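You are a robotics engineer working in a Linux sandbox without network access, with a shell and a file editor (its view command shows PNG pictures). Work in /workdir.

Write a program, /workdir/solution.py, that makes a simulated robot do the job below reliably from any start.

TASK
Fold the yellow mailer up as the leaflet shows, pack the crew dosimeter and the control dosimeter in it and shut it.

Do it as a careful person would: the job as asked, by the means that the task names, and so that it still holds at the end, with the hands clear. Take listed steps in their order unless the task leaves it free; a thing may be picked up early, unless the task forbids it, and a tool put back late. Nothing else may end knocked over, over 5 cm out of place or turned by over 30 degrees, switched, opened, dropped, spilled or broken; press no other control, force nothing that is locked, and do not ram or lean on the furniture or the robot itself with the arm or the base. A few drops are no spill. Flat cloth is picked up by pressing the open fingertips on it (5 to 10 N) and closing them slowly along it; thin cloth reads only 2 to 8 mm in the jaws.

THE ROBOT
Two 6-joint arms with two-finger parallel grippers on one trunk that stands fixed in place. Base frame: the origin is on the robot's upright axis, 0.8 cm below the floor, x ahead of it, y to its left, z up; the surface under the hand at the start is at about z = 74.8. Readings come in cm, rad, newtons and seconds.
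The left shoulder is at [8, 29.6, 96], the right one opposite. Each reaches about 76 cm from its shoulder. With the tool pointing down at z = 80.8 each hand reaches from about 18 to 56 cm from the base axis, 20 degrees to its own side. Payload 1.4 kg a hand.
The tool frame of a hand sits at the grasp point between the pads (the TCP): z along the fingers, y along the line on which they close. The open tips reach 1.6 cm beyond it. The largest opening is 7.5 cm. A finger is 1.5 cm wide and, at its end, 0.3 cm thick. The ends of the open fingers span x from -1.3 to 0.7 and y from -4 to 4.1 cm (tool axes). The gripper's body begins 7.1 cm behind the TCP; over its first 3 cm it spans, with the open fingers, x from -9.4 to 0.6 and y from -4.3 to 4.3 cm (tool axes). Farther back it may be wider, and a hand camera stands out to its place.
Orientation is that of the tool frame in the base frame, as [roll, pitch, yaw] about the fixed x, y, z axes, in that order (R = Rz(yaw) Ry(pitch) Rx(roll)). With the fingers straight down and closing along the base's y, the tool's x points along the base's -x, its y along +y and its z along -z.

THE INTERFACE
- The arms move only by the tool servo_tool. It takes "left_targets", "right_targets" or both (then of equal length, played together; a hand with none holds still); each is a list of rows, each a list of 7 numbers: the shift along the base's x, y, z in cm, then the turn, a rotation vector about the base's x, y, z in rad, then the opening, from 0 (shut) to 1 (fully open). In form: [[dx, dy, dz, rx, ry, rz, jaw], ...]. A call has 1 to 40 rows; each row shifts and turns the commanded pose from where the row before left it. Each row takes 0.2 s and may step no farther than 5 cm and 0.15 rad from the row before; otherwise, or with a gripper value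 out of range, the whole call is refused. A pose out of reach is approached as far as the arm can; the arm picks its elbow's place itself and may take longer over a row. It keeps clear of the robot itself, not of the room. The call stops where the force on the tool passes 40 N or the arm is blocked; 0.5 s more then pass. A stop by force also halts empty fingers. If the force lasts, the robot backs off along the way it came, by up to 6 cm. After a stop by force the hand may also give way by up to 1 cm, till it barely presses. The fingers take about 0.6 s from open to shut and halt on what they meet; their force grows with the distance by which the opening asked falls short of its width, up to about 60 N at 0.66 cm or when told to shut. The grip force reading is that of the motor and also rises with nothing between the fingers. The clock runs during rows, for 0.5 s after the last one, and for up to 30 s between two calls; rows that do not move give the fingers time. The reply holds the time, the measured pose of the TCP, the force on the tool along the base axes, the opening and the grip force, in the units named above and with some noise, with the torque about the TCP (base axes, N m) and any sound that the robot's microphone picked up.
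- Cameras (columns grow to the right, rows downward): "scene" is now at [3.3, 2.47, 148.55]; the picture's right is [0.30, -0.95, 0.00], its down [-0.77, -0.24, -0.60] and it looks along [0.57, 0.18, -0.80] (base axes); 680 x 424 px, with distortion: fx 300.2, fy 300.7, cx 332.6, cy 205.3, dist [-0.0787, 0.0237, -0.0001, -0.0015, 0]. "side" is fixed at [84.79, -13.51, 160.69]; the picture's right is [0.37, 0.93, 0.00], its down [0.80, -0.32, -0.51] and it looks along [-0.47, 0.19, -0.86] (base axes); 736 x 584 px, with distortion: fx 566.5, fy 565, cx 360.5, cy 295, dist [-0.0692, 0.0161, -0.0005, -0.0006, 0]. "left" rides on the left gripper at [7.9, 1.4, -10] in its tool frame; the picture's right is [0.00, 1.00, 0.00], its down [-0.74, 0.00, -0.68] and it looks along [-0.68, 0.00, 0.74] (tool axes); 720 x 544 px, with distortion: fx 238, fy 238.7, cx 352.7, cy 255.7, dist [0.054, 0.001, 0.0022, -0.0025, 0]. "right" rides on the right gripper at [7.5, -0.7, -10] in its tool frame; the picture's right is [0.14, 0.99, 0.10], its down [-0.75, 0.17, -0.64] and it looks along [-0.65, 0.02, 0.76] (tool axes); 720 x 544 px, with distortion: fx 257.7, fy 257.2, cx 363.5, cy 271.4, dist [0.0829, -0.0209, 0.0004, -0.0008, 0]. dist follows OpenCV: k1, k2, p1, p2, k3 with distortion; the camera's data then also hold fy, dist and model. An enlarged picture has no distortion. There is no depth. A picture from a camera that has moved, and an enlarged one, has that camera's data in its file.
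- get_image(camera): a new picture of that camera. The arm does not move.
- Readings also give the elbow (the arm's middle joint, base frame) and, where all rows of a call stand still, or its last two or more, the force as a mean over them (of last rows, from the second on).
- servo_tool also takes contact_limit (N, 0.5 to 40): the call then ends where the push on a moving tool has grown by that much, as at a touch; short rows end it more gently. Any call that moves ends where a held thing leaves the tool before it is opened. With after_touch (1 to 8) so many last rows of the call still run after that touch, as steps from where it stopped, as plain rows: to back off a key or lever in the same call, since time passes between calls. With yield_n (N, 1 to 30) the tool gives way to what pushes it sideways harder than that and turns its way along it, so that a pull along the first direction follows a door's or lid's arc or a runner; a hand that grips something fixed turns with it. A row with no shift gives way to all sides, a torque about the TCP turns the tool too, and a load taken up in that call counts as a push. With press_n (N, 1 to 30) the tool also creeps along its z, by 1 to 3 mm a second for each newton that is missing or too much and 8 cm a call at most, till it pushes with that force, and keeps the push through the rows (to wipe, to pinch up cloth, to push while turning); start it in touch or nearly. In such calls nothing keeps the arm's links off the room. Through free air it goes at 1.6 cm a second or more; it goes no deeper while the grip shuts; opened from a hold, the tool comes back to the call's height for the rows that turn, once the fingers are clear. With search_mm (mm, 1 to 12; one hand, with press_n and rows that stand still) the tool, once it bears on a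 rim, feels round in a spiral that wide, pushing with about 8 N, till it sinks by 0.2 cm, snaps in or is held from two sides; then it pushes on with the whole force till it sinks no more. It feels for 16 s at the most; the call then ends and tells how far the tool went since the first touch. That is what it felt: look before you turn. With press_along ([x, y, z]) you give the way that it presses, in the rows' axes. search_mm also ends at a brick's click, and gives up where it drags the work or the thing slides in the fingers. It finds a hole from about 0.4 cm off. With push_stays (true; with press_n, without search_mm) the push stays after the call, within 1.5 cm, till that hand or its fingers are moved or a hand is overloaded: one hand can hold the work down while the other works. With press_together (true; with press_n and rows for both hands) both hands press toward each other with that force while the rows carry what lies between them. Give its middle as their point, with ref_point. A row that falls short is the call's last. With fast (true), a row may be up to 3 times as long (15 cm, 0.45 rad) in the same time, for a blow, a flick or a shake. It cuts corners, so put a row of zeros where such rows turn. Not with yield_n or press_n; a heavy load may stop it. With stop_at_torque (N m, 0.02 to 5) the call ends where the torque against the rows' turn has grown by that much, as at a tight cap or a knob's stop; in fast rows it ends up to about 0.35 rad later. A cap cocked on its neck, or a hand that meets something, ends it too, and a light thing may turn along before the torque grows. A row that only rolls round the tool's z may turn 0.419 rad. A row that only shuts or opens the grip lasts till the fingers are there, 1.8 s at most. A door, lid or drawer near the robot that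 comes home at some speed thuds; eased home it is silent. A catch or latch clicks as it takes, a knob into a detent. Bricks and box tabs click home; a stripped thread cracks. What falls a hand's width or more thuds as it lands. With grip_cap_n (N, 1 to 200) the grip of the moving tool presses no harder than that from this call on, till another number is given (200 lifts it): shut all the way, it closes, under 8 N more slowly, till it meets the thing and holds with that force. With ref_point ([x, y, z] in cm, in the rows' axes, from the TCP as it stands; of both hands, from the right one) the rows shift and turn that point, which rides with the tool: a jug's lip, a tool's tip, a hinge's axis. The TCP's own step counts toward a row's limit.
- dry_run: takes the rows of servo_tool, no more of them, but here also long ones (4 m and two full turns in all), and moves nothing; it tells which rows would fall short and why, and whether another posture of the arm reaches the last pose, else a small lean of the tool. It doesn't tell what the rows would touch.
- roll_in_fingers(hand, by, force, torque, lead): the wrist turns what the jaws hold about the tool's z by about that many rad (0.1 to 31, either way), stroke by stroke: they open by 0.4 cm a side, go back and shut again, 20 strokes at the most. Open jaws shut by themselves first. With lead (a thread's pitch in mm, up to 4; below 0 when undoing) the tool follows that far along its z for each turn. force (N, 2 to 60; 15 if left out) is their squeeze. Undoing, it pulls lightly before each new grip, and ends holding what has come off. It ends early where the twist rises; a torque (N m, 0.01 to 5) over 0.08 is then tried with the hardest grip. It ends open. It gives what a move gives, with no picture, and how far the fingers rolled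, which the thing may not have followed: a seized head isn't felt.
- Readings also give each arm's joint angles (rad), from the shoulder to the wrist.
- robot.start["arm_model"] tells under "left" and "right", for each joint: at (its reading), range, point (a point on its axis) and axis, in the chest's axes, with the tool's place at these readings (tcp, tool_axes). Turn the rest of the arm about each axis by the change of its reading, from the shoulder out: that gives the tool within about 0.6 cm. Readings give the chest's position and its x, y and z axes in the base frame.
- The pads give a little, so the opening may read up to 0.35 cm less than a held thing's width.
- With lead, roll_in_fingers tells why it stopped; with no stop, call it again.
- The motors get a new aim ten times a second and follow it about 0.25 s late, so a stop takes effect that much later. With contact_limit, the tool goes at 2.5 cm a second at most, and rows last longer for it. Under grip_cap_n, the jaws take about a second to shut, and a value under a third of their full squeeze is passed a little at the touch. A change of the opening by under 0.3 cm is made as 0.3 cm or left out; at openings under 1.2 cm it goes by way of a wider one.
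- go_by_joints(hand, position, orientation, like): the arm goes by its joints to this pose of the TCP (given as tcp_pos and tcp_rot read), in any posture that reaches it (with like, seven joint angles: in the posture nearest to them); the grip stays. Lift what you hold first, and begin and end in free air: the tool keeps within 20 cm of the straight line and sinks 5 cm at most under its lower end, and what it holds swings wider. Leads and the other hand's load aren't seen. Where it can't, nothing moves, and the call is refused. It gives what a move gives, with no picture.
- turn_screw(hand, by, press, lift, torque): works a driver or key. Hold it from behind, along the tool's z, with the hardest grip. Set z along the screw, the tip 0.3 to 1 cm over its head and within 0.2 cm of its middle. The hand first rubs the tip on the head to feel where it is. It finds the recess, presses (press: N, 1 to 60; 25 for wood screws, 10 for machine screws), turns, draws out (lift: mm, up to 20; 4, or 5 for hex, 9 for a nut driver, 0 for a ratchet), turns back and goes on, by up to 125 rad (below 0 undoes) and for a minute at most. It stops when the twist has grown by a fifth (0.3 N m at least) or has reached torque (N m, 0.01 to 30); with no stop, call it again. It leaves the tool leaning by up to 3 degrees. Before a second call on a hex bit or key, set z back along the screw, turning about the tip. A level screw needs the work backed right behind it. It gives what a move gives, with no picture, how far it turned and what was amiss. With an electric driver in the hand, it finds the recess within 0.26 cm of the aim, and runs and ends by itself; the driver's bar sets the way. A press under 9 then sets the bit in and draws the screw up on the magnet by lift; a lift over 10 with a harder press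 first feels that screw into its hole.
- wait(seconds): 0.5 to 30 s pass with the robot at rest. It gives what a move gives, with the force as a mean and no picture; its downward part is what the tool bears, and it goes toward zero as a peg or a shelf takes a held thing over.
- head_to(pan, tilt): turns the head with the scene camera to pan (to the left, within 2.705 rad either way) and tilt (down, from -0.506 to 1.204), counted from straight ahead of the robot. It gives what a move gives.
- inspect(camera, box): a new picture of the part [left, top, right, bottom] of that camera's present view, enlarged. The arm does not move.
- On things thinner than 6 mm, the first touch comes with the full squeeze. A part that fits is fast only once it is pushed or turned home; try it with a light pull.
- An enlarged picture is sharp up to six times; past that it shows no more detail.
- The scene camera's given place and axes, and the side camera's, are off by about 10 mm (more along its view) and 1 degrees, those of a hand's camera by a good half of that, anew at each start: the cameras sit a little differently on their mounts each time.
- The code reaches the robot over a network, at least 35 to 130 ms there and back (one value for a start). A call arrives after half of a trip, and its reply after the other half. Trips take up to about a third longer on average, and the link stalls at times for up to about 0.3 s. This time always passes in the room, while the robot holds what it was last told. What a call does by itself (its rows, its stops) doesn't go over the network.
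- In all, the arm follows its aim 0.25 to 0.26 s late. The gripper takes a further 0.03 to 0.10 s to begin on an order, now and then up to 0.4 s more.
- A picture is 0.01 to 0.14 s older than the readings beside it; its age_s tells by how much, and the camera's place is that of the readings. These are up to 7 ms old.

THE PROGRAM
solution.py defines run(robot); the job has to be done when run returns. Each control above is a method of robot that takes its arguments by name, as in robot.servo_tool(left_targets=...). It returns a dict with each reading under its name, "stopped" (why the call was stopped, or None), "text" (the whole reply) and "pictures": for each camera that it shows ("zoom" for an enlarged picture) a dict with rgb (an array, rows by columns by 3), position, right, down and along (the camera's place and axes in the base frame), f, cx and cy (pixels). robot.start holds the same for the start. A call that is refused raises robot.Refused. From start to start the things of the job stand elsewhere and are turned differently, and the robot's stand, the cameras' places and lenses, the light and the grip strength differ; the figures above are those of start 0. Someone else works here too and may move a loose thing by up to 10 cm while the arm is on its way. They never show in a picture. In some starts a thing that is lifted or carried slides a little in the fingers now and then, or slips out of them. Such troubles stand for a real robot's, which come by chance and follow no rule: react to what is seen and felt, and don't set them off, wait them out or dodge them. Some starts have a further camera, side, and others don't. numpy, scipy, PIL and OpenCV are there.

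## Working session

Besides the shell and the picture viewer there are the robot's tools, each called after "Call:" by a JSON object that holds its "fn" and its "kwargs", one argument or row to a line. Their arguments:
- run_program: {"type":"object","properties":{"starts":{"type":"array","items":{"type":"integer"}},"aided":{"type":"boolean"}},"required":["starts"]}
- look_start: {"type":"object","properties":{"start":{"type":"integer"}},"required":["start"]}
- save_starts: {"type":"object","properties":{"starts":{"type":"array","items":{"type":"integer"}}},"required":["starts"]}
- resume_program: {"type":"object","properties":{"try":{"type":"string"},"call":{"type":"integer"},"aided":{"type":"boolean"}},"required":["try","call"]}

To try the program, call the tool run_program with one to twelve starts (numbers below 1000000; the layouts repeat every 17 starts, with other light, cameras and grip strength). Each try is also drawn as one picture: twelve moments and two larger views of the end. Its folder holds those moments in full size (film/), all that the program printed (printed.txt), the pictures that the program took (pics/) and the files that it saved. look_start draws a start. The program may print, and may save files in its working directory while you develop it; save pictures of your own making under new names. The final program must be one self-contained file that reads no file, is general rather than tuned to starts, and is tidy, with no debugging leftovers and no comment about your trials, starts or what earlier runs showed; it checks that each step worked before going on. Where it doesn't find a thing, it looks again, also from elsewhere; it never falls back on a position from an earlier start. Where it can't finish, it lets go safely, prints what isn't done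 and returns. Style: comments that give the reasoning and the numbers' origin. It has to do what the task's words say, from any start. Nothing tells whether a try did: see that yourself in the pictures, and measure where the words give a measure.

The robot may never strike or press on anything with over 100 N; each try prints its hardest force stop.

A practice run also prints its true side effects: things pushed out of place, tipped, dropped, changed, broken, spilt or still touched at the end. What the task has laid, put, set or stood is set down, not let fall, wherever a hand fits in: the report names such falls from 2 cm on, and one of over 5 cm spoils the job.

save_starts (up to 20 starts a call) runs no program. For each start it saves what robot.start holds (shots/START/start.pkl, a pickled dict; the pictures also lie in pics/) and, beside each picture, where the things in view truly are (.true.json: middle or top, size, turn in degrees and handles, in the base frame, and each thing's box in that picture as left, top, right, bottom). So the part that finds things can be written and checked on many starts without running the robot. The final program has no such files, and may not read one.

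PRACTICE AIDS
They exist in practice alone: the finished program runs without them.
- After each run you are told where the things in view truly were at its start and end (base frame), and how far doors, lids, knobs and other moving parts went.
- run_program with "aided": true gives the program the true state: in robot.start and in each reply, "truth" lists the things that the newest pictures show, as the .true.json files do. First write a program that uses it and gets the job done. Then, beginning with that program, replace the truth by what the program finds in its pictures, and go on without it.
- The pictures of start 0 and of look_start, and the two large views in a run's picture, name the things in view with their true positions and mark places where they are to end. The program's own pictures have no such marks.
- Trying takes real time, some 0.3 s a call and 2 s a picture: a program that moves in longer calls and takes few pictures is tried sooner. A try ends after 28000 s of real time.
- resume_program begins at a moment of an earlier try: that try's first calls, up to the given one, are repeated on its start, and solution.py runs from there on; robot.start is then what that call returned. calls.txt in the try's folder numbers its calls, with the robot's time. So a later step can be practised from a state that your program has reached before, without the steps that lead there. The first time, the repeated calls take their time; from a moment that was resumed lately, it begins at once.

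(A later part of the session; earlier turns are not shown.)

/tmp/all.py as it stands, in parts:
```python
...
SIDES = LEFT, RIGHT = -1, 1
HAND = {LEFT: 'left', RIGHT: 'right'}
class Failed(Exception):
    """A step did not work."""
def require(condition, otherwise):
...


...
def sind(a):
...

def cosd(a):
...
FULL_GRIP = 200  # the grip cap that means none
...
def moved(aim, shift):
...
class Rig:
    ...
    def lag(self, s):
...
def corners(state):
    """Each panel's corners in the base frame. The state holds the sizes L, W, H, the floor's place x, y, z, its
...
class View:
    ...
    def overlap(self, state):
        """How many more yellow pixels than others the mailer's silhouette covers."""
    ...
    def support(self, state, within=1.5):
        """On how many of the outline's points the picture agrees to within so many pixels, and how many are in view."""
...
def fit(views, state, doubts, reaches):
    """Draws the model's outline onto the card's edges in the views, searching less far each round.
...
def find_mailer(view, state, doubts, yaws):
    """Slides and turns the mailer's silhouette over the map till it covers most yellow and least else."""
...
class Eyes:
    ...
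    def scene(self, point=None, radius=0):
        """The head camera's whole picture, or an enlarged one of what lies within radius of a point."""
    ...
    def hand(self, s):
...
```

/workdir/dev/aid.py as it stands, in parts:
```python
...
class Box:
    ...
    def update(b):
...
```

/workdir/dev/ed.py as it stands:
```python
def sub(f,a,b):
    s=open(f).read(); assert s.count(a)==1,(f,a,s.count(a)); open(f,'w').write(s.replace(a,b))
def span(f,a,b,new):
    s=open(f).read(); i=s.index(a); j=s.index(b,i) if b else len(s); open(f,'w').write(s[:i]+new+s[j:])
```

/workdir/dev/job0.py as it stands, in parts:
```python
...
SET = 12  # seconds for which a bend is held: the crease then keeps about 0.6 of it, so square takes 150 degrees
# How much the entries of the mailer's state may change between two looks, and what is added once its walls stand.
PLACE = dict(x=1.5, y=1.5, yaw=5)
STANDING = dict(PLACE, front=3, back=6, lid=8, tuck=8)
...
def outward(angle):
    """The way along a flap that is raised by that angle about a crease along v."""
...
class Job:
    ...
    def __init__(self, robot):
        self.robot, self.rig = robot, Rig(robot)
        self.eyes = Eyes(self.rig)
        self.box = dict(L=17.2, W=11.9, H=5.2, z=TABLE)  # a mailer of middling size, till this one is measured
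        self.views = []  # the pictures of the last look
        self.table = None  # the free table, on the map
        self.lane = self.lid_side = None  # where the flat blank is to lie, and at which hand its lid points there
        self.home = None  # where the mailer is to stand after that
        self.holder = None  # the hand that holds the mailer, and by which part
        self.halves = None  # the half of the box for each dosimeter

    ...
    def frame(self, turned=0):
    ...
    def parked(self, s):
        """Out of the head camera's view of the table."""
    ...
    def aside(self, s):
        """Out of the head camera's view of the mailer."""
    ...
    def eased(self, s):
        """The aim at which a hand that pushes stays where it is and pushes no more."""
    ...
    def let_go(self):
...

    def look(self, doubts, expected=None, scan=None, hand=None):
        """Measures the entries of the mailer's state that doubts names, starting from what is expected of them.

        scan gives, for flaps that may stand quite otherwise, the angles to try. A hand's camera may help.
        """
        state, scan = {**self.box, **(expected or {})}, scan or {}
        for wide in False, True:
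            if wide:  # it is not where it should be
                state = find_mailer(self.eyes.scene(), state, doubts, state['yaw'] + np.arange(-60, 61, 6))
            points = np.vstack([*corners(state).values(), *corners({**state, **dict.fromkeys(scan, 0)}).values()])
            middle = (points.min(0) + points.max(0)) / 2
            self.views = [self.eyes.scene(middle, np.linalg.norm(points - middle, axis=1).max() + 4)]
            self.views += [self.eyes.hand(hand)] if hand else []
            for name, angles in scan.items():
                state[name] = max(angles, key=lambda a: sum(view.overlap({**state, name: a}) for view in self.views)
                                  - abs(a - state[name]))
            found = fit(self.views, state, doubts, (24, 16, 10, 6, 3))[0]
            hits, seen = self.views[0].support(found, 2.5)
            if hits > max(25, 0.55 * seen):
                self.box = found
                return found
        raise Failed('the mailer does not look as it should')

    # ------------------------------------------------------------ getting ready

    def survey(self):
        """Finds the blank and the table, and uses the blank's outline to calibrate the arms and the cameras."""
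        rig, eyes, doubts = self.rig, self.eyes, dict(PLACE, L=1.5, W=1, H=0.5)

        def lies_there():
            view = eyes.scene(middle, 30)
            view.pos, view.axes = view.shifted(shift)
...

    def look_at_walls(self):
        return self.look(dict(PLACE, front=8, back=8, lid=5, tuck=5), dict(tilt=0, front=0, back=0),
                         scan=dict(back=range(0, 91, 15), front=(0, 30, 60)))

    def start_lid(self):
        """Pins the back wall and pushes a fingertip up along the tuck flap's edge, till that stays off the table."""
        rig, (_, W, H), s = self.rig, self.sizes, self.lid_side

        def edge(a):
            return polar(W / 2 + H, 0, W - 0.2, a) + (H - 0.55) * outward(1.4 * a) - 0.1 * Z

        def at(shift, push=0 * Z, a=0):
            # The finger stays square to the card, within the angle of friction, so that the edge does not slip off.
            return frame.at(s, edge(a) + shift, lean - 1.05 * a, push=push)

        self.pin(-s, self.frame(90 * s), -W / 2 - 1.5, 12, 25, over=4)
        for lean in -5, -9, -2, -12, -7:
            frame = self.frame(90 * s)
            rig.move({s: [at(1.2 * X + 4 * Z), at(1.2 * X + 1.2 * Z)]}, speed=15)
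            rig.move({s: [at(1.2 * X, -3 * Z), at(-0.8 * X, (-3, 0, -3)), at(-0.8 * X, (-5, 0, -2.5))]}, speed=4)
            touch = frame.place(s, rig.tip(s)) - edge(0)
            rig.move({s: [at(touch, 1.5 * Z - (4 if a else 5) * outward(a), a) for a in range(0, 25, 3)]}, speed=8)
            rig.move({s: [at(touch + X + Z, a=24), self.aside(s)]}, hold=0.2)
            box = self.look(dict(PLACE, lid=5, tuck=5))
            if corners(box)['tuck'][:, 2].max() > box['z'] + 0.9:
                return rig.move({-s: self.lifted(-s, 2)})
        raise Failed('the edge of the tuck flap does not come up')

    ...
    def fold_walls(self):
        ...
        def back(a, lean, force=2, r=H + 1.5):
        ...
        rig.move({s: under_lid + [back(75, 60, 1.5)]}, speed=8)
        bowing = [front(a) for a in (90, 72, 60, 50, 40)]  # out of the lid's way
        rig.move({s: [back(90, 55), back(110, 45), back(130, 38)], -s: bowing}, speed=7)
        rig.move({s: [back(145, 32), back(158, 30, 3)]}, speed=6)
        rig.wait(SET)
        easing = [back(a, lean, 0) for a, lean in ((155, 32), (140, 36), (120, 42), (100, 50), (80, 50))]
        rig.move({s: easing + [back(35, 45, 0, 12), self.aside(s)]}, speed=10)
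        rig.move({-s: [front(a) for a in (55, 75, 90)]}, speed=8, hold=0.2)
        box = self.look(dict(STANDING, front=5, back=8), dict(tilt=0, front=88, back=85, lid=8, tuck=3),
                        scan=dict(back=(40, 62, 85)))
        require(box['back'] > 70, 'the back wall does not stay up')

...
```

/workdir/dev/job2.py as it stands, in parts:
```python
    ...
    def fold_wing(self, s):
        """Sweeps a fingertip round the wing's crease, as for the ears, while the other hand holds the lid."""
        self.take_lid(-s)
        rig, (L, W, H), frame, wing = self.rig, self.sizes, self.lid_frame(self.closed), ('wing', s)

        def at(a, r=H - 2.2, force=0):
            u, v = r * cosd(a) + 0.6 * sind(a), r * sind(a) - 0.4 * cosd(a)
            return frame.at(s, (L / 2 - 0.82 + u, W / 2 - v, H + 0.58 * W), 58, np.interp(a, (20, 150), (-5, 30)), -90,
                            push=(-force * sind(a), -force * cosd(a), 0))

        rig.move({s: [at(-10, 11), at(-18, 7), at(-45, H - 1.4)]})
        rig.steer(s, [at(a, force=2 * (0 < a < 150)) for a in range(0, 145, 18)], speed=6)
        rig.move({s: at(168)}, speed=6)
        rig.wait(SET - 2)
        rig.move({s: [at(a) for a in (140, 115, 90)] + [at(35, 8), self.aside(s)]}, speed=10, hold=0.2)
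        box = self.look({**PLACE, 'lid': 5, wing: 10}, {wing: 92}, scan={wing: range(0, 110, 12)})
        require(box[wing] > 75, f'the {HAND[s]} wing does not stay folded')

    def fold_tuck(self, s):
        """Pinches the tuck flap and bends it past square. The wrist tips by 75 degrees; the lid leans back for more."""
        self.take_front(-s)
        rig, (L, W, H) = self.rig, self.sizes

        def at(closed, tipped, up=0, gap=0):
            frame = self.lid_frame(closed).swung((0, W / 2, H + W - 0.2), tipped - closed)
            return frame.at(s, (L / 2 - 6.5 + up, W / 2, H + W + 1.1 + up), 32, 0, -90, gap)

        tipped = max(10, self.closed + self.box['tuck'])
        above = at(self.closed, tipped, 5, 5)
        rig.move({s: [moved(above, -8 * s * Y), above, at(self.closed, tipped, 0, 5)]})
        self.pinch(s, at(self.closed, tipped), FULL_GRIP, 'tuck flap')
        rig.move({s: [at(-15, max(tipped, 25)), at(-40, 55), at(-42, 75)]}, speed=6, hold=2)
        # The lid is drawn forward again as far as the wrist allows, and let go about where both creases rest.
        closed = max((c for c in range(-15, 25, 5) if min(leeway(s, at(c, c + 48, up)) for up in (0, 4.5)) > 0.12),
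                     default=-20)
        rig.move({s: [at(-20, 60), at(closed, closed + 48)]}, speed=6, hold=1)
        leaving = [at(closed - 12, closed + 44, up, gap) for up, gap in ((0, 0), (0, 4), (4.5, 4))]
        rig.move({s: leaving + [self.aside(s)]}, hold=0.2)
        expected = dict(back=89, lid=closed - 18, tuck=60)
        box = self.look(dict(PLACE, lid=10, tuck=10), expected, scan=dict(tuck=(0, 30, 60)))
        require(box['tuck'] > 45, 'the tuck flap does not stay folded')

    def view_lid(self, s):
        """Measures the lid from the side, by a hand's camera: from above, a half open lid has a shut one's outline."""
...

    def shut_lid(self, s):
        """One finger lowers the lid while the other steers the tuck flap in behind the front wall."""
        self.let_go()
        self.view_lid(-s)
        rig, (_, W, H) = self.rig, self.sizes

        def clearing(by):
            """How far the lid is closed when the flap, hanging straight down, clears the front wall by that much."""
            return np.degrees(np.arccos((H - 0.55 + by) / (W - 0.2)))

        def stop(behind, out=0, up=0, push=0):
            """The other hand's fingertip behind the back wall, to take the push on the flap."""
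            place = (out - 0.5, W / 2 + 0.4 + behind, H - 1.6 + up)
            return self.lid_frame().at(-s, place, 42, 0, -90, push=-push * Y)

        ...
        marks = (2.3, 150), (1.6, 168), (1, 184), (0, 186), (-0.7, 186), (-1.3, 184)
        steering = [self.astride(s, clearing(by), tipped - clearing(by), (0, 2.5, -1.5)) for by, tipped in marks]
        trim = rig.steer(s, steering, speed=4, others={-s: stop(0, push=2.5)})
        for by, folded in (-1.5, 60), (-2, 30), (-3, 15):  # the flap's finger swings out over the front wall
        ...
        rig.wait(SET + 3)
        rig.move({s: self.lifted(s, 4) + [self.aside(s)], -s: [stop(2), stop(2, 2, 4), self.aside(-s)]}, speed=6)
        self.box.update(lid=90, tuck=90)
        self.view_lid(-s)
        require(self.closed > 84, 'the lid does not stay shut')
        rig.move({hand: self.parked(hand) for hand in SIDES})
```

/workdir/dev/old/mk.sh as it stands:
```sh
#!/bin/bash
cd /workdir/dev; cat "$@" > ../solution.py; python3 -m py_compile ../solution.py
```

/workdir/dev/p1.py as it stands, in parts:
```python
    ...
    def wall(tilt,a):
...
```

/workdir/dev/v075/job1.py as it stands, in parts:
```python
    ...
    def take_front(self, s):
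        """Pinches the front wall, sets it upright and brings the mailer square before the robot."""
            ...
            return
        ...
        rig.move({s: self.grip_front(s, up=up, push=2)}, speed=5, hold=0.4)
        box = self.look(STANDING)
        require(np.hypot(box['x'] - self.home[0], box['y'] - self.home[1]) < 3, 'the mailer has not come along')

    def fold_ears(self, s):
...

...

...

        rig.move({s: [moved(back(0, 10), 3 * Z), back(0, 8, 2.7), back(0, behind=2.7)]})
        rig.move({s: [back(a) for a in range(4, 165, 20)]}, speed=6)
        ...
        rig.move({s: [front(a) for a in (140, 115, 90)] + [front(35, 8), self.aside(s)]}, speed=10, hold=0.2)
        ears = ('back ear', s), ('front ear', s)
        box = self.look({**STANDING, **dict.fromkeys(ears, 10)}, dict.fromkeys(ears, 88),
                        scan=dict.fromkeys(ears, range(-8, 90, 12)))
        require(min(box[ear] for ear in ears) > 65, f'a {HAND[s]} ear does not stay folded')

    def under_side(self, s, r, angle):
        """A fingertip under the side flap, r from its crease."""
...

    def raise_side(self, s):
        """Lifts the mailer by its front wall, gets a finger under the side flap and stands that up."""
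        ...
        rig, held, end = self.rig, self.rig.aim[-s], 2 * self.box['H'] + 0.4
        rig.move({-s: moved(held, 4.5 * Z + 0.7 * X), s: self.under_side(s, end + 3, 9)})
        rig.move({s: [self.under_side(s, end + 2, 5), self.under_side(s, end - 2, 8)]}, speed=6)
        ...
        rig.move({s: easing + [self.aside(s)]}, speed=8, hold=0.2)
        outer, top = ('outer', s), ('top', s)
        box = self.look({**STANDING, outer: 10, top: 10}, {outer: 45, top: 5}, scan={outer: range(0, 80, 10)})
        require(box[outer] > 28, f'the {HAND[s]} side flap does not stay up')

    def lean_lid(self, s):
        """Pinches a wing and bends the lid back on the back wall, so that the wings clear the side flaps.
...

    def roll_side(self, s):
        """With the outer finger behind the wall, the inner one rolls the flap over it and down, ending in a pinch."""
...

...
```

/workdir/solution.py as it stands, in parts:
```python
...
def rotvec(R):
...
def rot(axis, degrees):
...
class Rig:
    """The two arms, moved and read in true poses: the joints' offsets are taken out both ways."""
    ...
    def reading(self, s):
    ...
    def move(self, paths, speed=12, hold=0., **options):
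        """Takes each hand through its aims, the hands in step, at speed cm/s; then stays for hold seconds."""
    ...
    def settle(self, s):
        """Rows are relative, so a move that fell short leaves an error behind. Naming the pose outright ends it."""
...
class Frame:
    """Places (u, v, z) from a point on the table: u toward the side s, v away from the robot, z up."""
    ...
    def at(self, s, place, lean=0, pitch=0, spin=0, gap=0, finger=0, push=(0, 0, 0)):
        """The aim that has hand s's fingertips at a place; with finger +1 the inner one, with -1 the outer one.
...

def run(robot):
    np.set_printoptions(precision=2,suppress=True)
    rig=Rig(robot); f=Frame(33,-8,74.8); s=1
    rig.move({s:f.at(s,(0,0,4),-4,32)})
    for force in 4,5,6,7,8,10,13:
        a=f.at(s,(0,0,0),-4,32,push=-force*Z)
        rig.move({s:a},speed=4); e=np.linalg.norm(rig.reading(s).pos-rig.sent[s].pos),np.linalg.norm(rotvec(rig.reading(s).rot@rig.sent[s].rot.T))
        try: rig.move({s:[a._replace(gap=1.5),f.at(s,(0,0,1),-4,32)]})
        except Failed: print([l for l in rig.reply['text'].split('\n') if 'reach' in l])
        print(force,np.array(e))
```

Call:
{"fn": "run_program", "kwargs": {
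  "starts": [0],
  "aided": true
}}

```text
start 0: the program crashed; ended at 7 s after 4 calls; force stops 0; side effects: none; picture: runs/079_start0/film.png
truly, at the start (base frame, cm): yellow mailer middle [38.9, 10.6, 74.9], turned -24.0 degrees; crew dosimeter middle [29.8, 34.0, 75.7], turned -125.0 degrees; yellow mailer inside top [39.1, 11.0, 75.0], turned -24.0 degrees; control dosimeter middle [36.5, -17.2, 75.7], turned 42.0 degrees; yellow mailer left back ear middle [31.5, 22.9, 74.9], turned to 0.0 degrees (shut 90.0, open 0.0); yellow mailer left lid wing middle [36.2, 30.3, 74.9], turned to 0.0 degrees (shut 90.0, open 0.0); yellow mailer left outer wall middle [28.0, 15.5, 74.9], turned to -0.0 degrees (shut 90.0, open 0.0); yellow mailer front wall middle [35.5, 3.0, 74.9], turned to 0.0 degrees (shut 90.0, open 0.0); yellow mailer left wall top middle [25.5, 16.6, 74.9], turned to 0.0 degrees (shut 90.0, open 0.0); yellow mailer left inner wall middle [23.1, 17.7, 74.9], turned to 0.0 degrees (shut 90.0, open 0.0); yellow mailer left front ear middle [24.8, 7.9, 74.9], turned to -0.0 degrees (shut 90.0, open 0.0); yellow mailer back wall middle [42.3, 18.3, 74.9], turned to -0.0 degrees (shut 90.0, open 0.0); yellow mailer lid middle [45.7, 25.8, 74.9], turned to -0.0 degrees (shut 90.0, open 0.0); yellow mailer right front ear middle [46.3, -1.7, 74.9], turned to -0.0 degrees (shut 90.0, open 0.0); yellow mailer tuck flap middle [48.9, 33.1, 74.9], turned to -0.0 degrees (shut 90.0, open 0.0); yellow mailer right back ear middle [53.0, 13.3, 74.9], turned to 0.0 degrees (shut 90.0, open 0.0)
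truly, at the end (base frame, cm): yellow mailer middle [38.9, 10.6, 74.9], turned -24.0 degrees; crew dosimeter middle [29.8, 34.0, 75.7], turned -125.0 degrees; yellow mailer inside top [39.1, 11.0, 75.0], turned -24.0 degrees; control dosimeter middle [36.5, -17.2, 75.7], turned 42.0 degrees; yellow mailer front wall middle [35.5, 3.0, 74.9], turned to 0.0 degrees (shut 90.0, open 0.0); yellow mailer right front ear middle [46.3, -1.7, 74.9], turned to -0.0 degrees (shut 90.0, open 0.0); yellow mailer left front ear middle [24.8, 7.9, 74.9], turned to -0.0 degrees (shut 90.0, open 0.0); yellow mailer left back ear middle [31.5, 22.9, 74.9], turned to 0.0 degrees (shut 90.0, open 0.0); yellow mailer right outer wall middle [49.8, 5.8, 74.9], turned to 0.0 degrees (shut 90.0, open 0.0); yellow mailer left lid wing middle [36.2, 30.3, 74.9], turned to 0.0 degrees (shut 90.0, open 0.0); yellow mailer left outer wall middle [28.0, 15.5, 74.9], turned to -0.0 degrees (shut 90.0, open 0.0); yellow mailer left wall top middle [25.5, 16.6, 74.9], turned to 0.0 degrees (shut 90.0, open 0.0); yellow mailer left inner wall middle [23.1, 17.7, 74.9], turned to 0.0 degrees (shut 90.0, open 0.0); yellow mailer right wall top middle [52.3, 4.7, 74.9], turned to 0.0 degrees (shut 90.0, open 0.0); yellow mailer back wall middle [42.3, 18.3, 74.9], turned to -0.0 degrees (shut 90.0, open 0.0); yellow mailer right inner wall middle [54.7, 3.6, 74.9], turned to 0.0 degrees (shut 90.0, open 0.0)
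truly, parts that move: yellow mailer left back ear turns from 90 (shut) to 0 (open) degrees: 0 at the start, 0 to 0 on the way, 0 at the end; yellow mailer left lid wing turns from 90 (shut) to 0 (open) degrees: 0 at the start, 0 to 0 on the way, 0 at the end; yellow mailer left outer wall turns from 90 (shut) to 0 (open) degrees: -0 at the start, -0 to -0 on the way, -0 at the end; yellow mailer front wall turns from 90 (shut) to 0 (open) degrees: 0 at the start, 0 to 0 on the way, 0 at the end; yellow mailer left wall top turns from 90 (shut) to 0 (open) degrees: 0 at the start, 0 to 0 on the way, 0 at the end; yellow mailer left inner wall turns from 90 (shut) to 0 (open) degrees: 0 at the start, 0 to 0 on the way, 0 at the end; yellow mailer left front ear turns from 90 (shut) to 0 (open) degrees: -0 at the start, -0 to -0 on the way, -0 at the end; yellow mailer back wall turns from 90 (shut) to 0 (open) degrees: -0 at the start, -0 to -0 on the way, -0 at the end
4 [1.41 0.02]
Traceback (most recent call last):
  File "solution.py", line 266, in run
    rig.move({s:a},speed=4); e=np.linalg.norm(rig.reading(s).pos-rig.sent[s].pos),np.linalg.norm(rotvec(rig.reading(s).rot@rig.sent[s].rot.T))
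    ~~~~~~~~^^^^^^^^^^^^^^^
  File "solution.py", line 206, in move
    raise Failed(f'a move fell short ({stopped or "out of reach"})')
<run_path>.Failed: a move fell short (out of reach)
```

```bash
cd /workdir/dev && python3 - <<'E'
s=open('../solution.py').read(); s=s[:s.index('def run(robot)')]
s+='''def run(robot):
    np.set_printoptions(precision=2,suppress=True)
    rig=Rig(robot); s=1
    for x in 34,36,38,42:
      f=Frame(x,-7,74.8)
      rig.move({s:f.at(s,(0,0,4),-4,32)}); rig.settle(s)
      for force in 4,6,8,11:
        a=f.at(s,(0,0,0),-4,32,push=-force*Z); out=[]
        for path in a,[a._replace(gap=1.5),f.at(s,(0,0,1),-4,32)]:
            try: rig.move({s:path},speed=4)
            except Failed: out+=[path is a,[l[60:] for l in rig.reply['text'].split('\\n') if 'reach' in l]]; rig.move({s:f.at(s,(0,0,4),-4,32)}); rig.settle(s); break
            if path is a: out+=[rig.sent[s].pos,np.array([np.linalg.norm(rig.reading(s).pos-rig.sent[s].pos),np.linalg.norm(rotvec(rig.reading(s).rot@rig.sent[s].rot.T))])]
        print(x,force,*out)
'''
open('../solution.py','w').write(s)
E
```

```text
(no output)
```

Call:
{"fn": "run_program", "kwargs": {
  "starts": [0],
  "aided": true
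}}

```text
start 0: the program ran to its end; ended at 74 s after 41 calls; force stops 0; side effects: none; picture: runs/080_start0/film.png
truly, at the start (base frame, cm): yellow mailer middle [38.9, 10.6, 74.9], turned -24.0 degrees; crew dosimeter middle [29.8, 34.0, 75.7], turned -125.0 degrees; yellow mailer inside top [39.1, 11.0, 75.0], turned -24.0 degrees; control dosimeter middle [36.5, -17.2, 75.7], turned 42.0 degrees; yellow mailer left back ear middle [31.5, 22.9, 74.9], turned to 0.0 degrees (shut 90.0, open 0.0); yellow mailer left lid wing middle [36.2, 30.3, 74.9], turned to 0.0 degrees (shut 90.0, open 0.0); yellow mailer left outer wall middle [28.0, 15.5, 74.9], turned to -0.0 degrees (shut 90.0, open 0.0); yellow mailer front wall middle [35.5, 3.0, 74.9], turned to 0.0 degrees (shut 90.0, open 0.0); yellow mailer left wall top middle [25.5, 16.6, 74.9], turned to 0.0 degrees (shut 90.0, open 0.0); yellow mailer left inner wall middle [23.1, 17.7, 74.9], turned to 0.0 degrees (shut 90.0, open 0.0); yellow mailer left front ear middle [24.8, 7.9, 74.9], turned to -0.0 degrees (shut 90.0, open 0.0); yellow mailer back wall middle [42.3, 18.3, 74.9], turned to -0.0 degrees (shut 90.0, open 0.0); yellow mailer lid middle [45.7, 25.8, 74.9], turned to -0.0 degrees (shut 90.0, open 0.0); yellow mailer right front ear middle [46.3, -1.7, 74.9], turned to -0.0 degrees (shut 90.0, open 0.0); yellow mailer tuck flap middle [48.9, 33.1, 74.9], turned to -0.0 degrees (shut 90.0, open 0.0); yellow mailer right back ear middle [53.0, 13.3, 74.9], turned to 0.0 degrees (shut 90.0, open 0.0)
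truly, at the end (base frame, cm): yellow mailer middle [38.9, 10.6, 74.9], turned -24.0 degrees; crew dosimeter middle [29.8, 34.0, 75.7], turned -125.0 degrees; yellow mailer inside top [39.1, 11.0, 75.0], turned -24.0 degrees; control dosimeter middle [36.5, -17.2, 75.7], turned 42.0 degrees; yellow mailer right front ear middle [46.3, -1.7, 74.9], turned to -0.0 degrees (shut 90.0, open 0.0); yellow mailer front wall middle [35.5, 3.0, 74.9], turned to 0.0 degrees (shut 90.0, open 0.0); yellow mailer right outer wall middle [49.8, 5.8, 74.9], turned to 0.0 degrees (shut 90.0, open 0.0); yellow mailer right wall top middle [52.3, 4.7, 74.9], turned to 0.0 degrees (shut 90.0, open 0.0); yellow mailer right inner wall middle [54.7, 3.6, 74.9], turned to 0.0 degrees (shut 90.0, open 0.0); yellow mailer left back ear middle [31.5, 22.9, 74.9], turned to 0.0 degrees (shut 90.0, open 0.0); yellow mailer left lid wing middle [36.2, 30.3, 74.9], turned to 0.0 degrees (shut 90.0, open 0.0); yellow mailer left outer wall middle [28.0, 15.5, 74.9], turned to -0.0 degrees (shut 90.0, open 0.0); yellow mailer left wall top middle [25.5, 16.6, 74.9], turned to 0.0 degrees (shut 90.0, open 0.0); yellow mailer left front ear middle [24.8, 7.9, 74.9], turned to -0.0 degrees (shut 90.0, open 0.0); yellow mailer left inner wall middle [23.1, 17.7, 74.9], turned to 0.0 degrees (shut 90.0, open 0.0); yellow mailer back wall middle [42.3, 18.3, 74.9], turned to -0.0 degrees (shut 90.0, open 0.0)
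truly, parts that move: yellow mailer left back ear turns from 90 (shut) to 0 (open) degrees: 0 at the start, 0 to 0 on the way, 0 at the end; yellow mailer left lid wing turns from 90 (shut) to 0 (open) degrees: 0 at the start, 0 to 0 on the way, 0 at the end; yellow mailer left outer wall turns from 90 (shut) to 0 (open) degrees: -0 at the start, -0 to -0 on the way, -0 at the end; yellow mailer front wall turns from 90 (shut) to 0 (open) degrees: 0 at the start, 0 to 0 on the way, 0 at the end; yellow mailer left wall top turns from 90 (shut) to 0 (open) degrees: 0 at the start, 0 to 0 on the way, 0 at the end; yellow mailer left inner wall turns from 90 (shut) to 0 (open) degrees: 0 at the start, 0 to 0 on the way, 0 at the end; yellow mailer left front ear turns from 90 (shut) to 0 (open) degrees: -0 at the start, -0 to -0 on the way, -0 at the end; yellow mailer back wall turns from 90 (shut) to 0 (open) degrees: -0 at the start, -0 to -0 on the way, -0 at the end
34 4 [32.39 -7.26 75.41] [1.46 0.02]
34 6 [31.82 -7.64 74.95] [2.41 0.06]
34 8 [31.25 -8.03 74.51] [3.16 0.09]
34 11 True ["ow 7 (row 7: the arm would meet the robot's body; short by 0.7 cm and 0.017 rad)"]
36 4 [34.35 -7.27 75.35] [1.59 0.02]
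36 6 [33.75 -7.65 74.85] [2.59 0.07]
36 8 [33.14 -8.04 74.37] [3.33 0.09]
36 11 [32.21 -8.64 73.69] [4.46 0.12]
38 4 [36.31 -7.28 75.28] [1.64 0.02]
38 6 [35.67 -7.66 74.74] [2.63 0.06]
38 8 [35.03 -8.05 74.23] [3.52 0.09]
38 11 [34.05 -8.65 73.49] [4.65 0.13]
42 4 [40.23 -7.28 75.14] [1.78 0.02]
42 6 [39.53 -7.66 74.51] [3.   0.08]
42 8 [38.82 -8.05 73.91] [3.94 0.1 ]
42 11 [37.75 -8.64 73.06] [5.26 0.14]
```

```bash
cd /workdir/dev && cat > e.py <<'E'
from ed import *
sub('job0.py',"""        self.views = []  # the pictures of the last look
""","""        self.unsure = {}  # the flaps that have been worked on since the last look, with the angles that they may have
        self.views = []  # the pictures of the last look
""")
span('job0.py','    def look(self','    # ------------------------------------------------------------ getting ready','''    def expect(self, flaps, angle, otherwise):
        """Notes the angle that these flaps are about to get, and those that the next look is to try as well."""
        self.box = {**self.box, **dict.fromkeys(flaps, angle)}
        self.unsure.update(dict.fromkeys(flaps, otherwise))

    def look(self, doubts, expected=(), hand=None):
        """Measures the entries of the mailer's state that doubts names, starting from what is expected of them.

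        A hand's camera may help the head's.
        """
        state, doubts = {**self.box, **dict(expected)}, {**dict.fromkeys(self.unsure, 10), **doubts}
        for wide in False, True:
            if wide:  # it is not where it should be
                state = find_mailer(self.eyes.scene(), state, doubts, state['yaw'] + np.arange(-60, 61, 6))
            points = np.vstack([*corners(state).values(), *corners({**state, **dict.fromkeys(self.unsure, 0)}).values()])
            middle = (points.min(0) + points.max(0)) / 2
            self.views = [self.eyes.scene(middle, np.linalg.norm(points - middle, axis=1).max() + 4)]
            self.views += [self.eyes.hand(hand)] if hand else []
            for name, angles in self.unsure.items():
                state[name] = max(angles, key=lambda a: sum(view.overlap({**state, name: a}) for view in self.views)
                                  - abs(a - state[name]))
            found = fit(self.views, state, doubts, (24, 16, 10, 6, 3))[0]
            hits, seen = self.views[0].support(found, 2.5)
            if hits > max(25, 0.55 * seen):
                self.box, self.unsure = found, {}
                return found
        raise Failed('the mailer does not look as it should')

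''')
E
python3 e.py; grep -n "scan" job?.py
```

```text
job0.py:349:                         scan=dict(back=range(0, 91, 15), front=(0, 30, 60)))
job0.py:450:                        scan=dict(back=(40, 62, 85)))
job1.py:49:                        scan=dict.fromkeys(ears, range(-8, 90, 12)))
job1.py:69:        box = self.look({**STANDING, outer: 10, top: 10}, {outer: 45, top: 5}, scan={outer: range(0, 80, 10)})
job1.py:136:                        scan={outer: (45, 60, 75, 90)})
job2.py:144:        box = self.look({**PLACE, 'lid': 5, wing: 10}, {wing: 92}, scan={wing: range(0, 110, 12)})
job2.py:168:        box = self.look(dict(PLACE, lid=10, tuck=10), expected, scan=dict(tuck=(0, 30, 60)))
job2.py:174:        self.look(dict(PLACE, lid=10, tuck=12), scan=dict(lid=range(-10, 91, 10), tuck=(30, 60, 90)), hand=s)
```

```bash
cd /workdir/runs && for d in 06[78]* 07[2357]*; do python3 - $d <<'E'
import sys,re
t=open(sys.argv[1]+'/log.txt').read()
print(sys.argv[1][:3]+sys.argv[1][9:],*[f"{p.split()[0][-4:]}:{p.count('click')}/{p.count('roll_side:30')+p.count('roll_side:29')}" for p in t.split('== ')[1:] if 'click' in p or p.startswith('roll')],end=' | ')
E
done
```

```text
06734 de-1:2/0 ide1:2/0 | 06737 de-1:2/0 ide1:2/0 | 06739 de-1:2/0 ide1:2/0 | 06742 de-1:2/0 ide1:2/0 | 06835 de-1:0/3 | 06836 de-1:2/2 ide1:2/2 | 06840 de-1:2/2 ide1:2/2 | 06841 de-1:2/2 ide1:2/2 | 06843 de-1:2/2 ide1:2/3 | 06844 de-1:2/2 ide1:2/2 | 06845 de-1:2/2 ide1:2/2 | 06855 de-1:0/4 | 07255 de-1:2/1 ide1:2/1 | 07335 de-1:2/1 ide1:2/1 | 07538 de-1:2/1 ide1:2/1 | 07546 de-1:2/1 ide1:2/1 | 07547 de-1:2/1 ide1:2/1 | 07548 | 07549 | 07550 de-1:2/1 ide1:2/1 | 07551 de-1:2/1 ide1:2/1 | 07747 de-1:2/1 ide1:2/1 | 07748 de-1:2/1 ide1:2/7 | 07749 de-1:2/1 ide1:2/1 | 07750 de-1:2/1 ide1:2/1 | 
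```

```bash
cd /workdir/dev && cat > e.py <<'E'
from ed import *
span('job0.py','    def look_at_walls','    def start_lid','''    def look_at_walls(self):
        self.expect(['back'], 0, range(0, 91, 15))
        self.expect(['front'], 0, (0, 30, 60))
        return self.look(dict(PLACE, front=8, back=8, lid=5, tuck=5), dict(tilt=0))

''')
sub('job0.py',"""        box = self.look(dict(STANDING, front=5, back=8), dict(tilt=0, front=88, back=85, lid=8, tuck=3),
                        scan=dict(back=(40, 62, 85)))
""","""        self.expect(['back'], 85, (40, 62, 85))
        box = self.look(dict(STANDING, front=5, back=8), dict(tilt=0, front=88, lid=8, tuck=3))
""")
sub('job0.py',"""        self.halves = None""","""        self.heard = {}  # for each side, how many clicks there had been before it was rolled
        self.halves = None""")
sub('job1.py',"""        rig.move({s: [moved(back(0, 10), 3 * Z)""","""        ears = ('back ear', s), ('front ear', s)
        self.expect(ears, 88, range(-8, 90, 12))
        rig.move({s: [moved(back(0, 10), 3 * Z)""")
sub('job1.py',"""        ears = ('back ear', s), ('front ear', s)
        box = self.look({**STANDING, **dict.fromkeys(ears, 10)}, dict.fromkeys(ears, 88),
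                        scan=dict.fromkeys(ears, range(-8, 90, 12)))
""","""        box = self.look(STANDING)
""")
sub('job1.py',"""        outer, top = ('outer', s), ('top', s)
        box = self.look({**STANDING, outer: 10, top: 10}, {outer: 45, top: 5}, scan={outer: range(0, 80, 10)})
        require(box[outer] > 28""","""        box = self.look({**STANDING, ('top', s): 10}, {('top', s): 5})
        require(box['outer', s] > 28""")
sub('job1.py',"""        rig.move({-s: moved(held, 4.5""","""        self.expect([('outer', s)], 45, range(0, 80, 10))
        rig.move({-s: moved(held, 4.5""")
span('job1.py','    def roll_side',None,'''    def curl_flap(self, s):
        """With the outer finger behind the wall, the inner one rolls the flap over it and down."""
        rig, H = self.rig, self.box['H']
        if self.box.get(('top', s), 0) + self.box.get(('inner', s), 0) < 45:
            rig.move({s: [self.under_side(s, 2 * H + beyond, 25) for beyond in (4, -1.6)]})
            rig.move({s: [self.under_side(s, 2 * H - 1.6, a) for a in (40, 60, 78, 92)]}, speed=8)
            require(np.linalg.norm(rig.lag(s)) < 1.5, f'the {HAND[s]} side flap catches on something')
            start = [self.over_side(s, 10, 35, 4), self.over_side(s, 30, 30, 5.5)]
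        else:  # rolled before, it has stayed curled
            start = [moved(self.over_side(s, 55, 25, 5.8), -s * out * Y) for out in (2 * H + 2, H)]
        self.expect([('outer', s)], 45, (45, 60, 75, 90))
        self.expect([('top', s), ('inner', s)], 45, (5, 45, 90))
        tipping = [self.over_side(s, 55, 25, 5.8), self.over_side(s, 80, 22, 5.6)]
        rig.move({s: start + tipping}, speed=5, grip_cap_n=FULL_GRIP)
        rolling = [self.over_side(s, a, lean, force=force) for a, lean, force in ((100, 15, 2), (120, 7, 2), (140, 0, 0))]
        rig.move({s: rolling}, speed=4)
        require(np.linalg.norm(rig.lag(s)) < 1.8, f'the {HAND[s]} inner wall catches on something')

    def locked(self, s):
        """Whether both of a side's tabs have clicked into their slots."""
        return s in self.heard and self.rig.clicks >= self.heard[s] + 2

    def seat_tabs(self, s):
        """Pinches the double wall and rocks it, as its tabs scrape on the floor short of their slots.

        Leaned inward and then straightened, it lifts them over the floor; leaned inward again and pressed, it drives them in.
        """
        rig, (L, _, H) = self.rig, self.sizes

        def at(lean, force):
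            return self.frame().at(s, (L / 2 - 0.3, -1, 2.8), lean, 32, push=-force * Z)

        for inward in -8, -11, -14:
            rig.move({s: self.over_side(s, 156, inward, force=0, up=0.7)}, speed=4)
            rig.move({s: at(inward, 0)}, speed=4, hold=1.6, grip_cap_n=20)
            for lean in -3, 2, 7:
                if lean < 7 or rig.reading(s).gap > 0.9:  # the double wall is 0.6 thick
                    rig.move({s: at(lean, 2)}, speed=4, hold=0.4)
            for lean, force in (-6, 7), (-12, 7), (-17, 7), (-18, 11):
                if not self.locked(s):
                    rig.move({s: at(lean, force)}, speed=4, hold=0.4)
            if self.locked(s):
                break
        rig.move({s: at(-4, 6)}, speed=4)
        free = self.eased(s)._replace(gap=2.5)
        rig.move({s: [self.eased(s), free, moved(free, 4 * Z - 1.5 * X), self.aside(s)]}, hold=0.2)

    def roll_side(self, s):
        """Rolls the inner wall over the ears and locks it."""
        self.heard.setdefault(s, self.rig.clicks)
        if not self.locked(s):
            self.take_front(-s)
            if not self.locked(-s):  # once a side is locked, it keeps the back wall upright
                self.lean_lid(s)
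            self.curl_flap(s)
            self.seat_tabs(s)
        require(self.locked(s), f'the {HAND[s]} tabs are not in their slots')
        self.expect([('outer', s)], 90, (45, 60, 75, 90))
        self.expect([('top', s), ('inner', s)], 90, [90])
        require(self.look(dict(STANDING))['outer', s] > 78, f'the {HAND[s]} wall does not stand')
''')
sub('job1.py',"self.look(dict(STANDING))","self.look({**STANDING, ('top', s): 1})")
sub('job1.py','''    def raise_side(self''','''    def over_side(self, s, a, lean, gap=None, force=2, up=0):
        """The inner fingertip on the inner wall, when that is rolled over by the angle a; the outer one behind the wall."""
        L, _, H = self.sizes
        r = H - 1.8
        place = (L / 2 - 0.3 - r * sind(a) + 0.3 * cosd(a), -1, H + 0.2 + r * cosd(a) + 0.15 * sind(a) + up)
        gap = gap or (r * sind(a) + 0.8) / cosd(lean)
        return self.frame().at(s, place, lean, 32, gap=gap, finger=1, push=-force * outward(a))

    def raise_side(self''')
sub('job2.py',"""        box = self.look({**PLACE, 'lid': 5, wing: 10}, {wing: 92}, scan={wing: range(0, 110, 12)})
        require(box[wing] > 75,""","""        require(self.look(dict(PLACE, lid=5))[wing] > 75,""")
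sub('job2.py',"""        rig.move({s: [at(-10, 11)""","""        self.expect([wing], 92, range(0, 110, 12))
        rig.move({s: [at(-10, 11)""")
sub('job2.py',"""        expected = dict(back=89, lid=closed - 18, tuck=60)
        box = self.look(dict(PLACE, lid=10, tuck=10), expected, scan=dict(tuck=(0, 30, 60)))
""","""        box = self.look(dict(PLACE, lid=10), dict(back=89, lid=closed - 18))
""")
sub('job2.py',"""        rig.move({s: [at(-15, max(""","""        self.expect(['tuck'], 60, (0, 30, 60))
        rig.move({s: [at(-15, max(""")
sub('job2.py',"""        self.look(dict(PLACE, lid=10, tuck=12), scan=dict(lid=range(-10, 91, 10), tuck=(30, 60, 90)), hand=s)
""","""        self.unsure.update(lid=range(-10, 91, 10), tuck=(30, 60, 90))
        self.look(PLACE, hand=s)
""")
span('job2.py','    def shut_lid','        rig, (_, W, H) = self.rig, self.sizes\n\n        def clearing','''    def lower_lid(self, s):
        """One finger lowers the lid while the other steers the tuck flap in behind the front wall."""
''')
span('job2.py',"        self.box.update(lid=90, tuck=90)",None,'''        self.box.update(lid=90, tuck=90)

    def shut_lid(self, s):
        self.let_go()
        self.view_lid(-s)
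        if self.closed < SHUT:
            self.lower_lid(s)
            self.view_lid(-s)
        require(self.closed >= SHUT, 'the lid does not stay shut')
        self.rig.move({hand: self.parked(hand) for hand in SIDES})
''')
sub('job0.py',"# How much the entries","SHUT = 84  # the lid's least angle when it is shut, as far as the cameras can tell\n# How much the entries")
E
python3 e.py; python3 mk.py .. ; for r in 47 49 50; do sed -n '/== fold_wing1/,/== fold_tuck/p' ../runs/077_start$r/log.txt | grep -oE "[lr]W=[0-9]+" | uniq | awk '!s[$0]++' | tr '\n' ' '; echo; grep "view_lid" ../runs/077_start$r/log.txt | grep LOOK | sed -E 's/ [lr]([fb]e|O|T|I)=[0-9]+//g' | cut -c1-200; done
```

```text
rW=7 rW=16 rW=23 rW=39 rW=72 rW=92 rW=108 rW=127 rW=143 rW=153 rW=91 lW=6 lW=15 lW=25 lW=39 lW=64 lW=89 lW=108 lW=126 lW=145 lW=153 lW=91 lW=92 
   LOOK view_lid:3 [400 409] [38.9 0.3 75.3] -89/0 F=86 B=89 lid=6 tuck=59 lW=92 rW=92   TRUE [39.5 -1.4 75.0] -92/0 F=90 B=91 lid=2 tuck=58 lW=91
   LOOK view_lid:3 [340 354] [37.9 0.2 75.3] -88/0 F=86 B=89 lid=91 tuck=90 lW=92 rW=92   TRUE [38.5 -1.5 75.0] -91/0 F=89 B=91 lid=91 tuck=88 lW=91 rW=91
rW=6 rW=15 rW=20 rW=41 rW=67 rW=90 rW=108 rW=131 rW=151 rW=157 rW=94 rW=97 lW=4 lW=14 lW=21 lW=40 lW=67 lW=86 lW=106 lW=126 lW=146 lW=157 lW=94 lW=96 
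   LOOK view_lid:3 [396 412] [38.3 -0.0 74.0] -89/0 F=87 B=89 lid=5 tuck=61 lW=96 rW=97   TRUE [38.9 -0.3 74.0] -90/0 F=90 B=91 lid=2 tuck=59 lW=94 rW=94
   LOOK view_lid:3 [357 374] [37.0 -0.0 74.0] -88/0 F=87 B=89 lid=91 tuck=84 lW=96 rW=97   TRUE [37.5 -0.3 74.0] -88/0 F=89 B=91 lid=91 tuck=88 lW=94 rW=94
rW=15 rW=22 rW=45 rW=64 rW=87 rW=108 rW=132 rW=146 rW=167 rW=100 rW=101 lW=2 lW=15 lW=27 lW=48 lW=69 lW=86 lW=103 lW=126 lW=142 lW=156 lW=93 lW=94 
   LOOK view_lid:3 [447 450] [39.7 0.1 73.6] -89/0 F=87 B=89 lid=6 tuck=56 lW=94 rW=101   TRUE [40.1 -0.1 73.5] -90/0 F=89 B=91 lid=2 tuck=56 lW=93
   LOOK view_lid:3 [342 348] [39.3 0.2 73.6] -90/0 F=87 B=89 lid=91 tuck=90 lW=94 rW=101   TRUE [39.7 -0.1 73.5] -90/0 F=89 B=90 lid=92 tuck=88 lW=93
```

```bash
cd /workdir/dev && python3 - <<'E'
from ed import *
sub('job1.py',"self.look({**STANDING, ('top', s): 1})","self.look(STANDING)")
E
python3 mk.py ..
```

```text
(no output)
```

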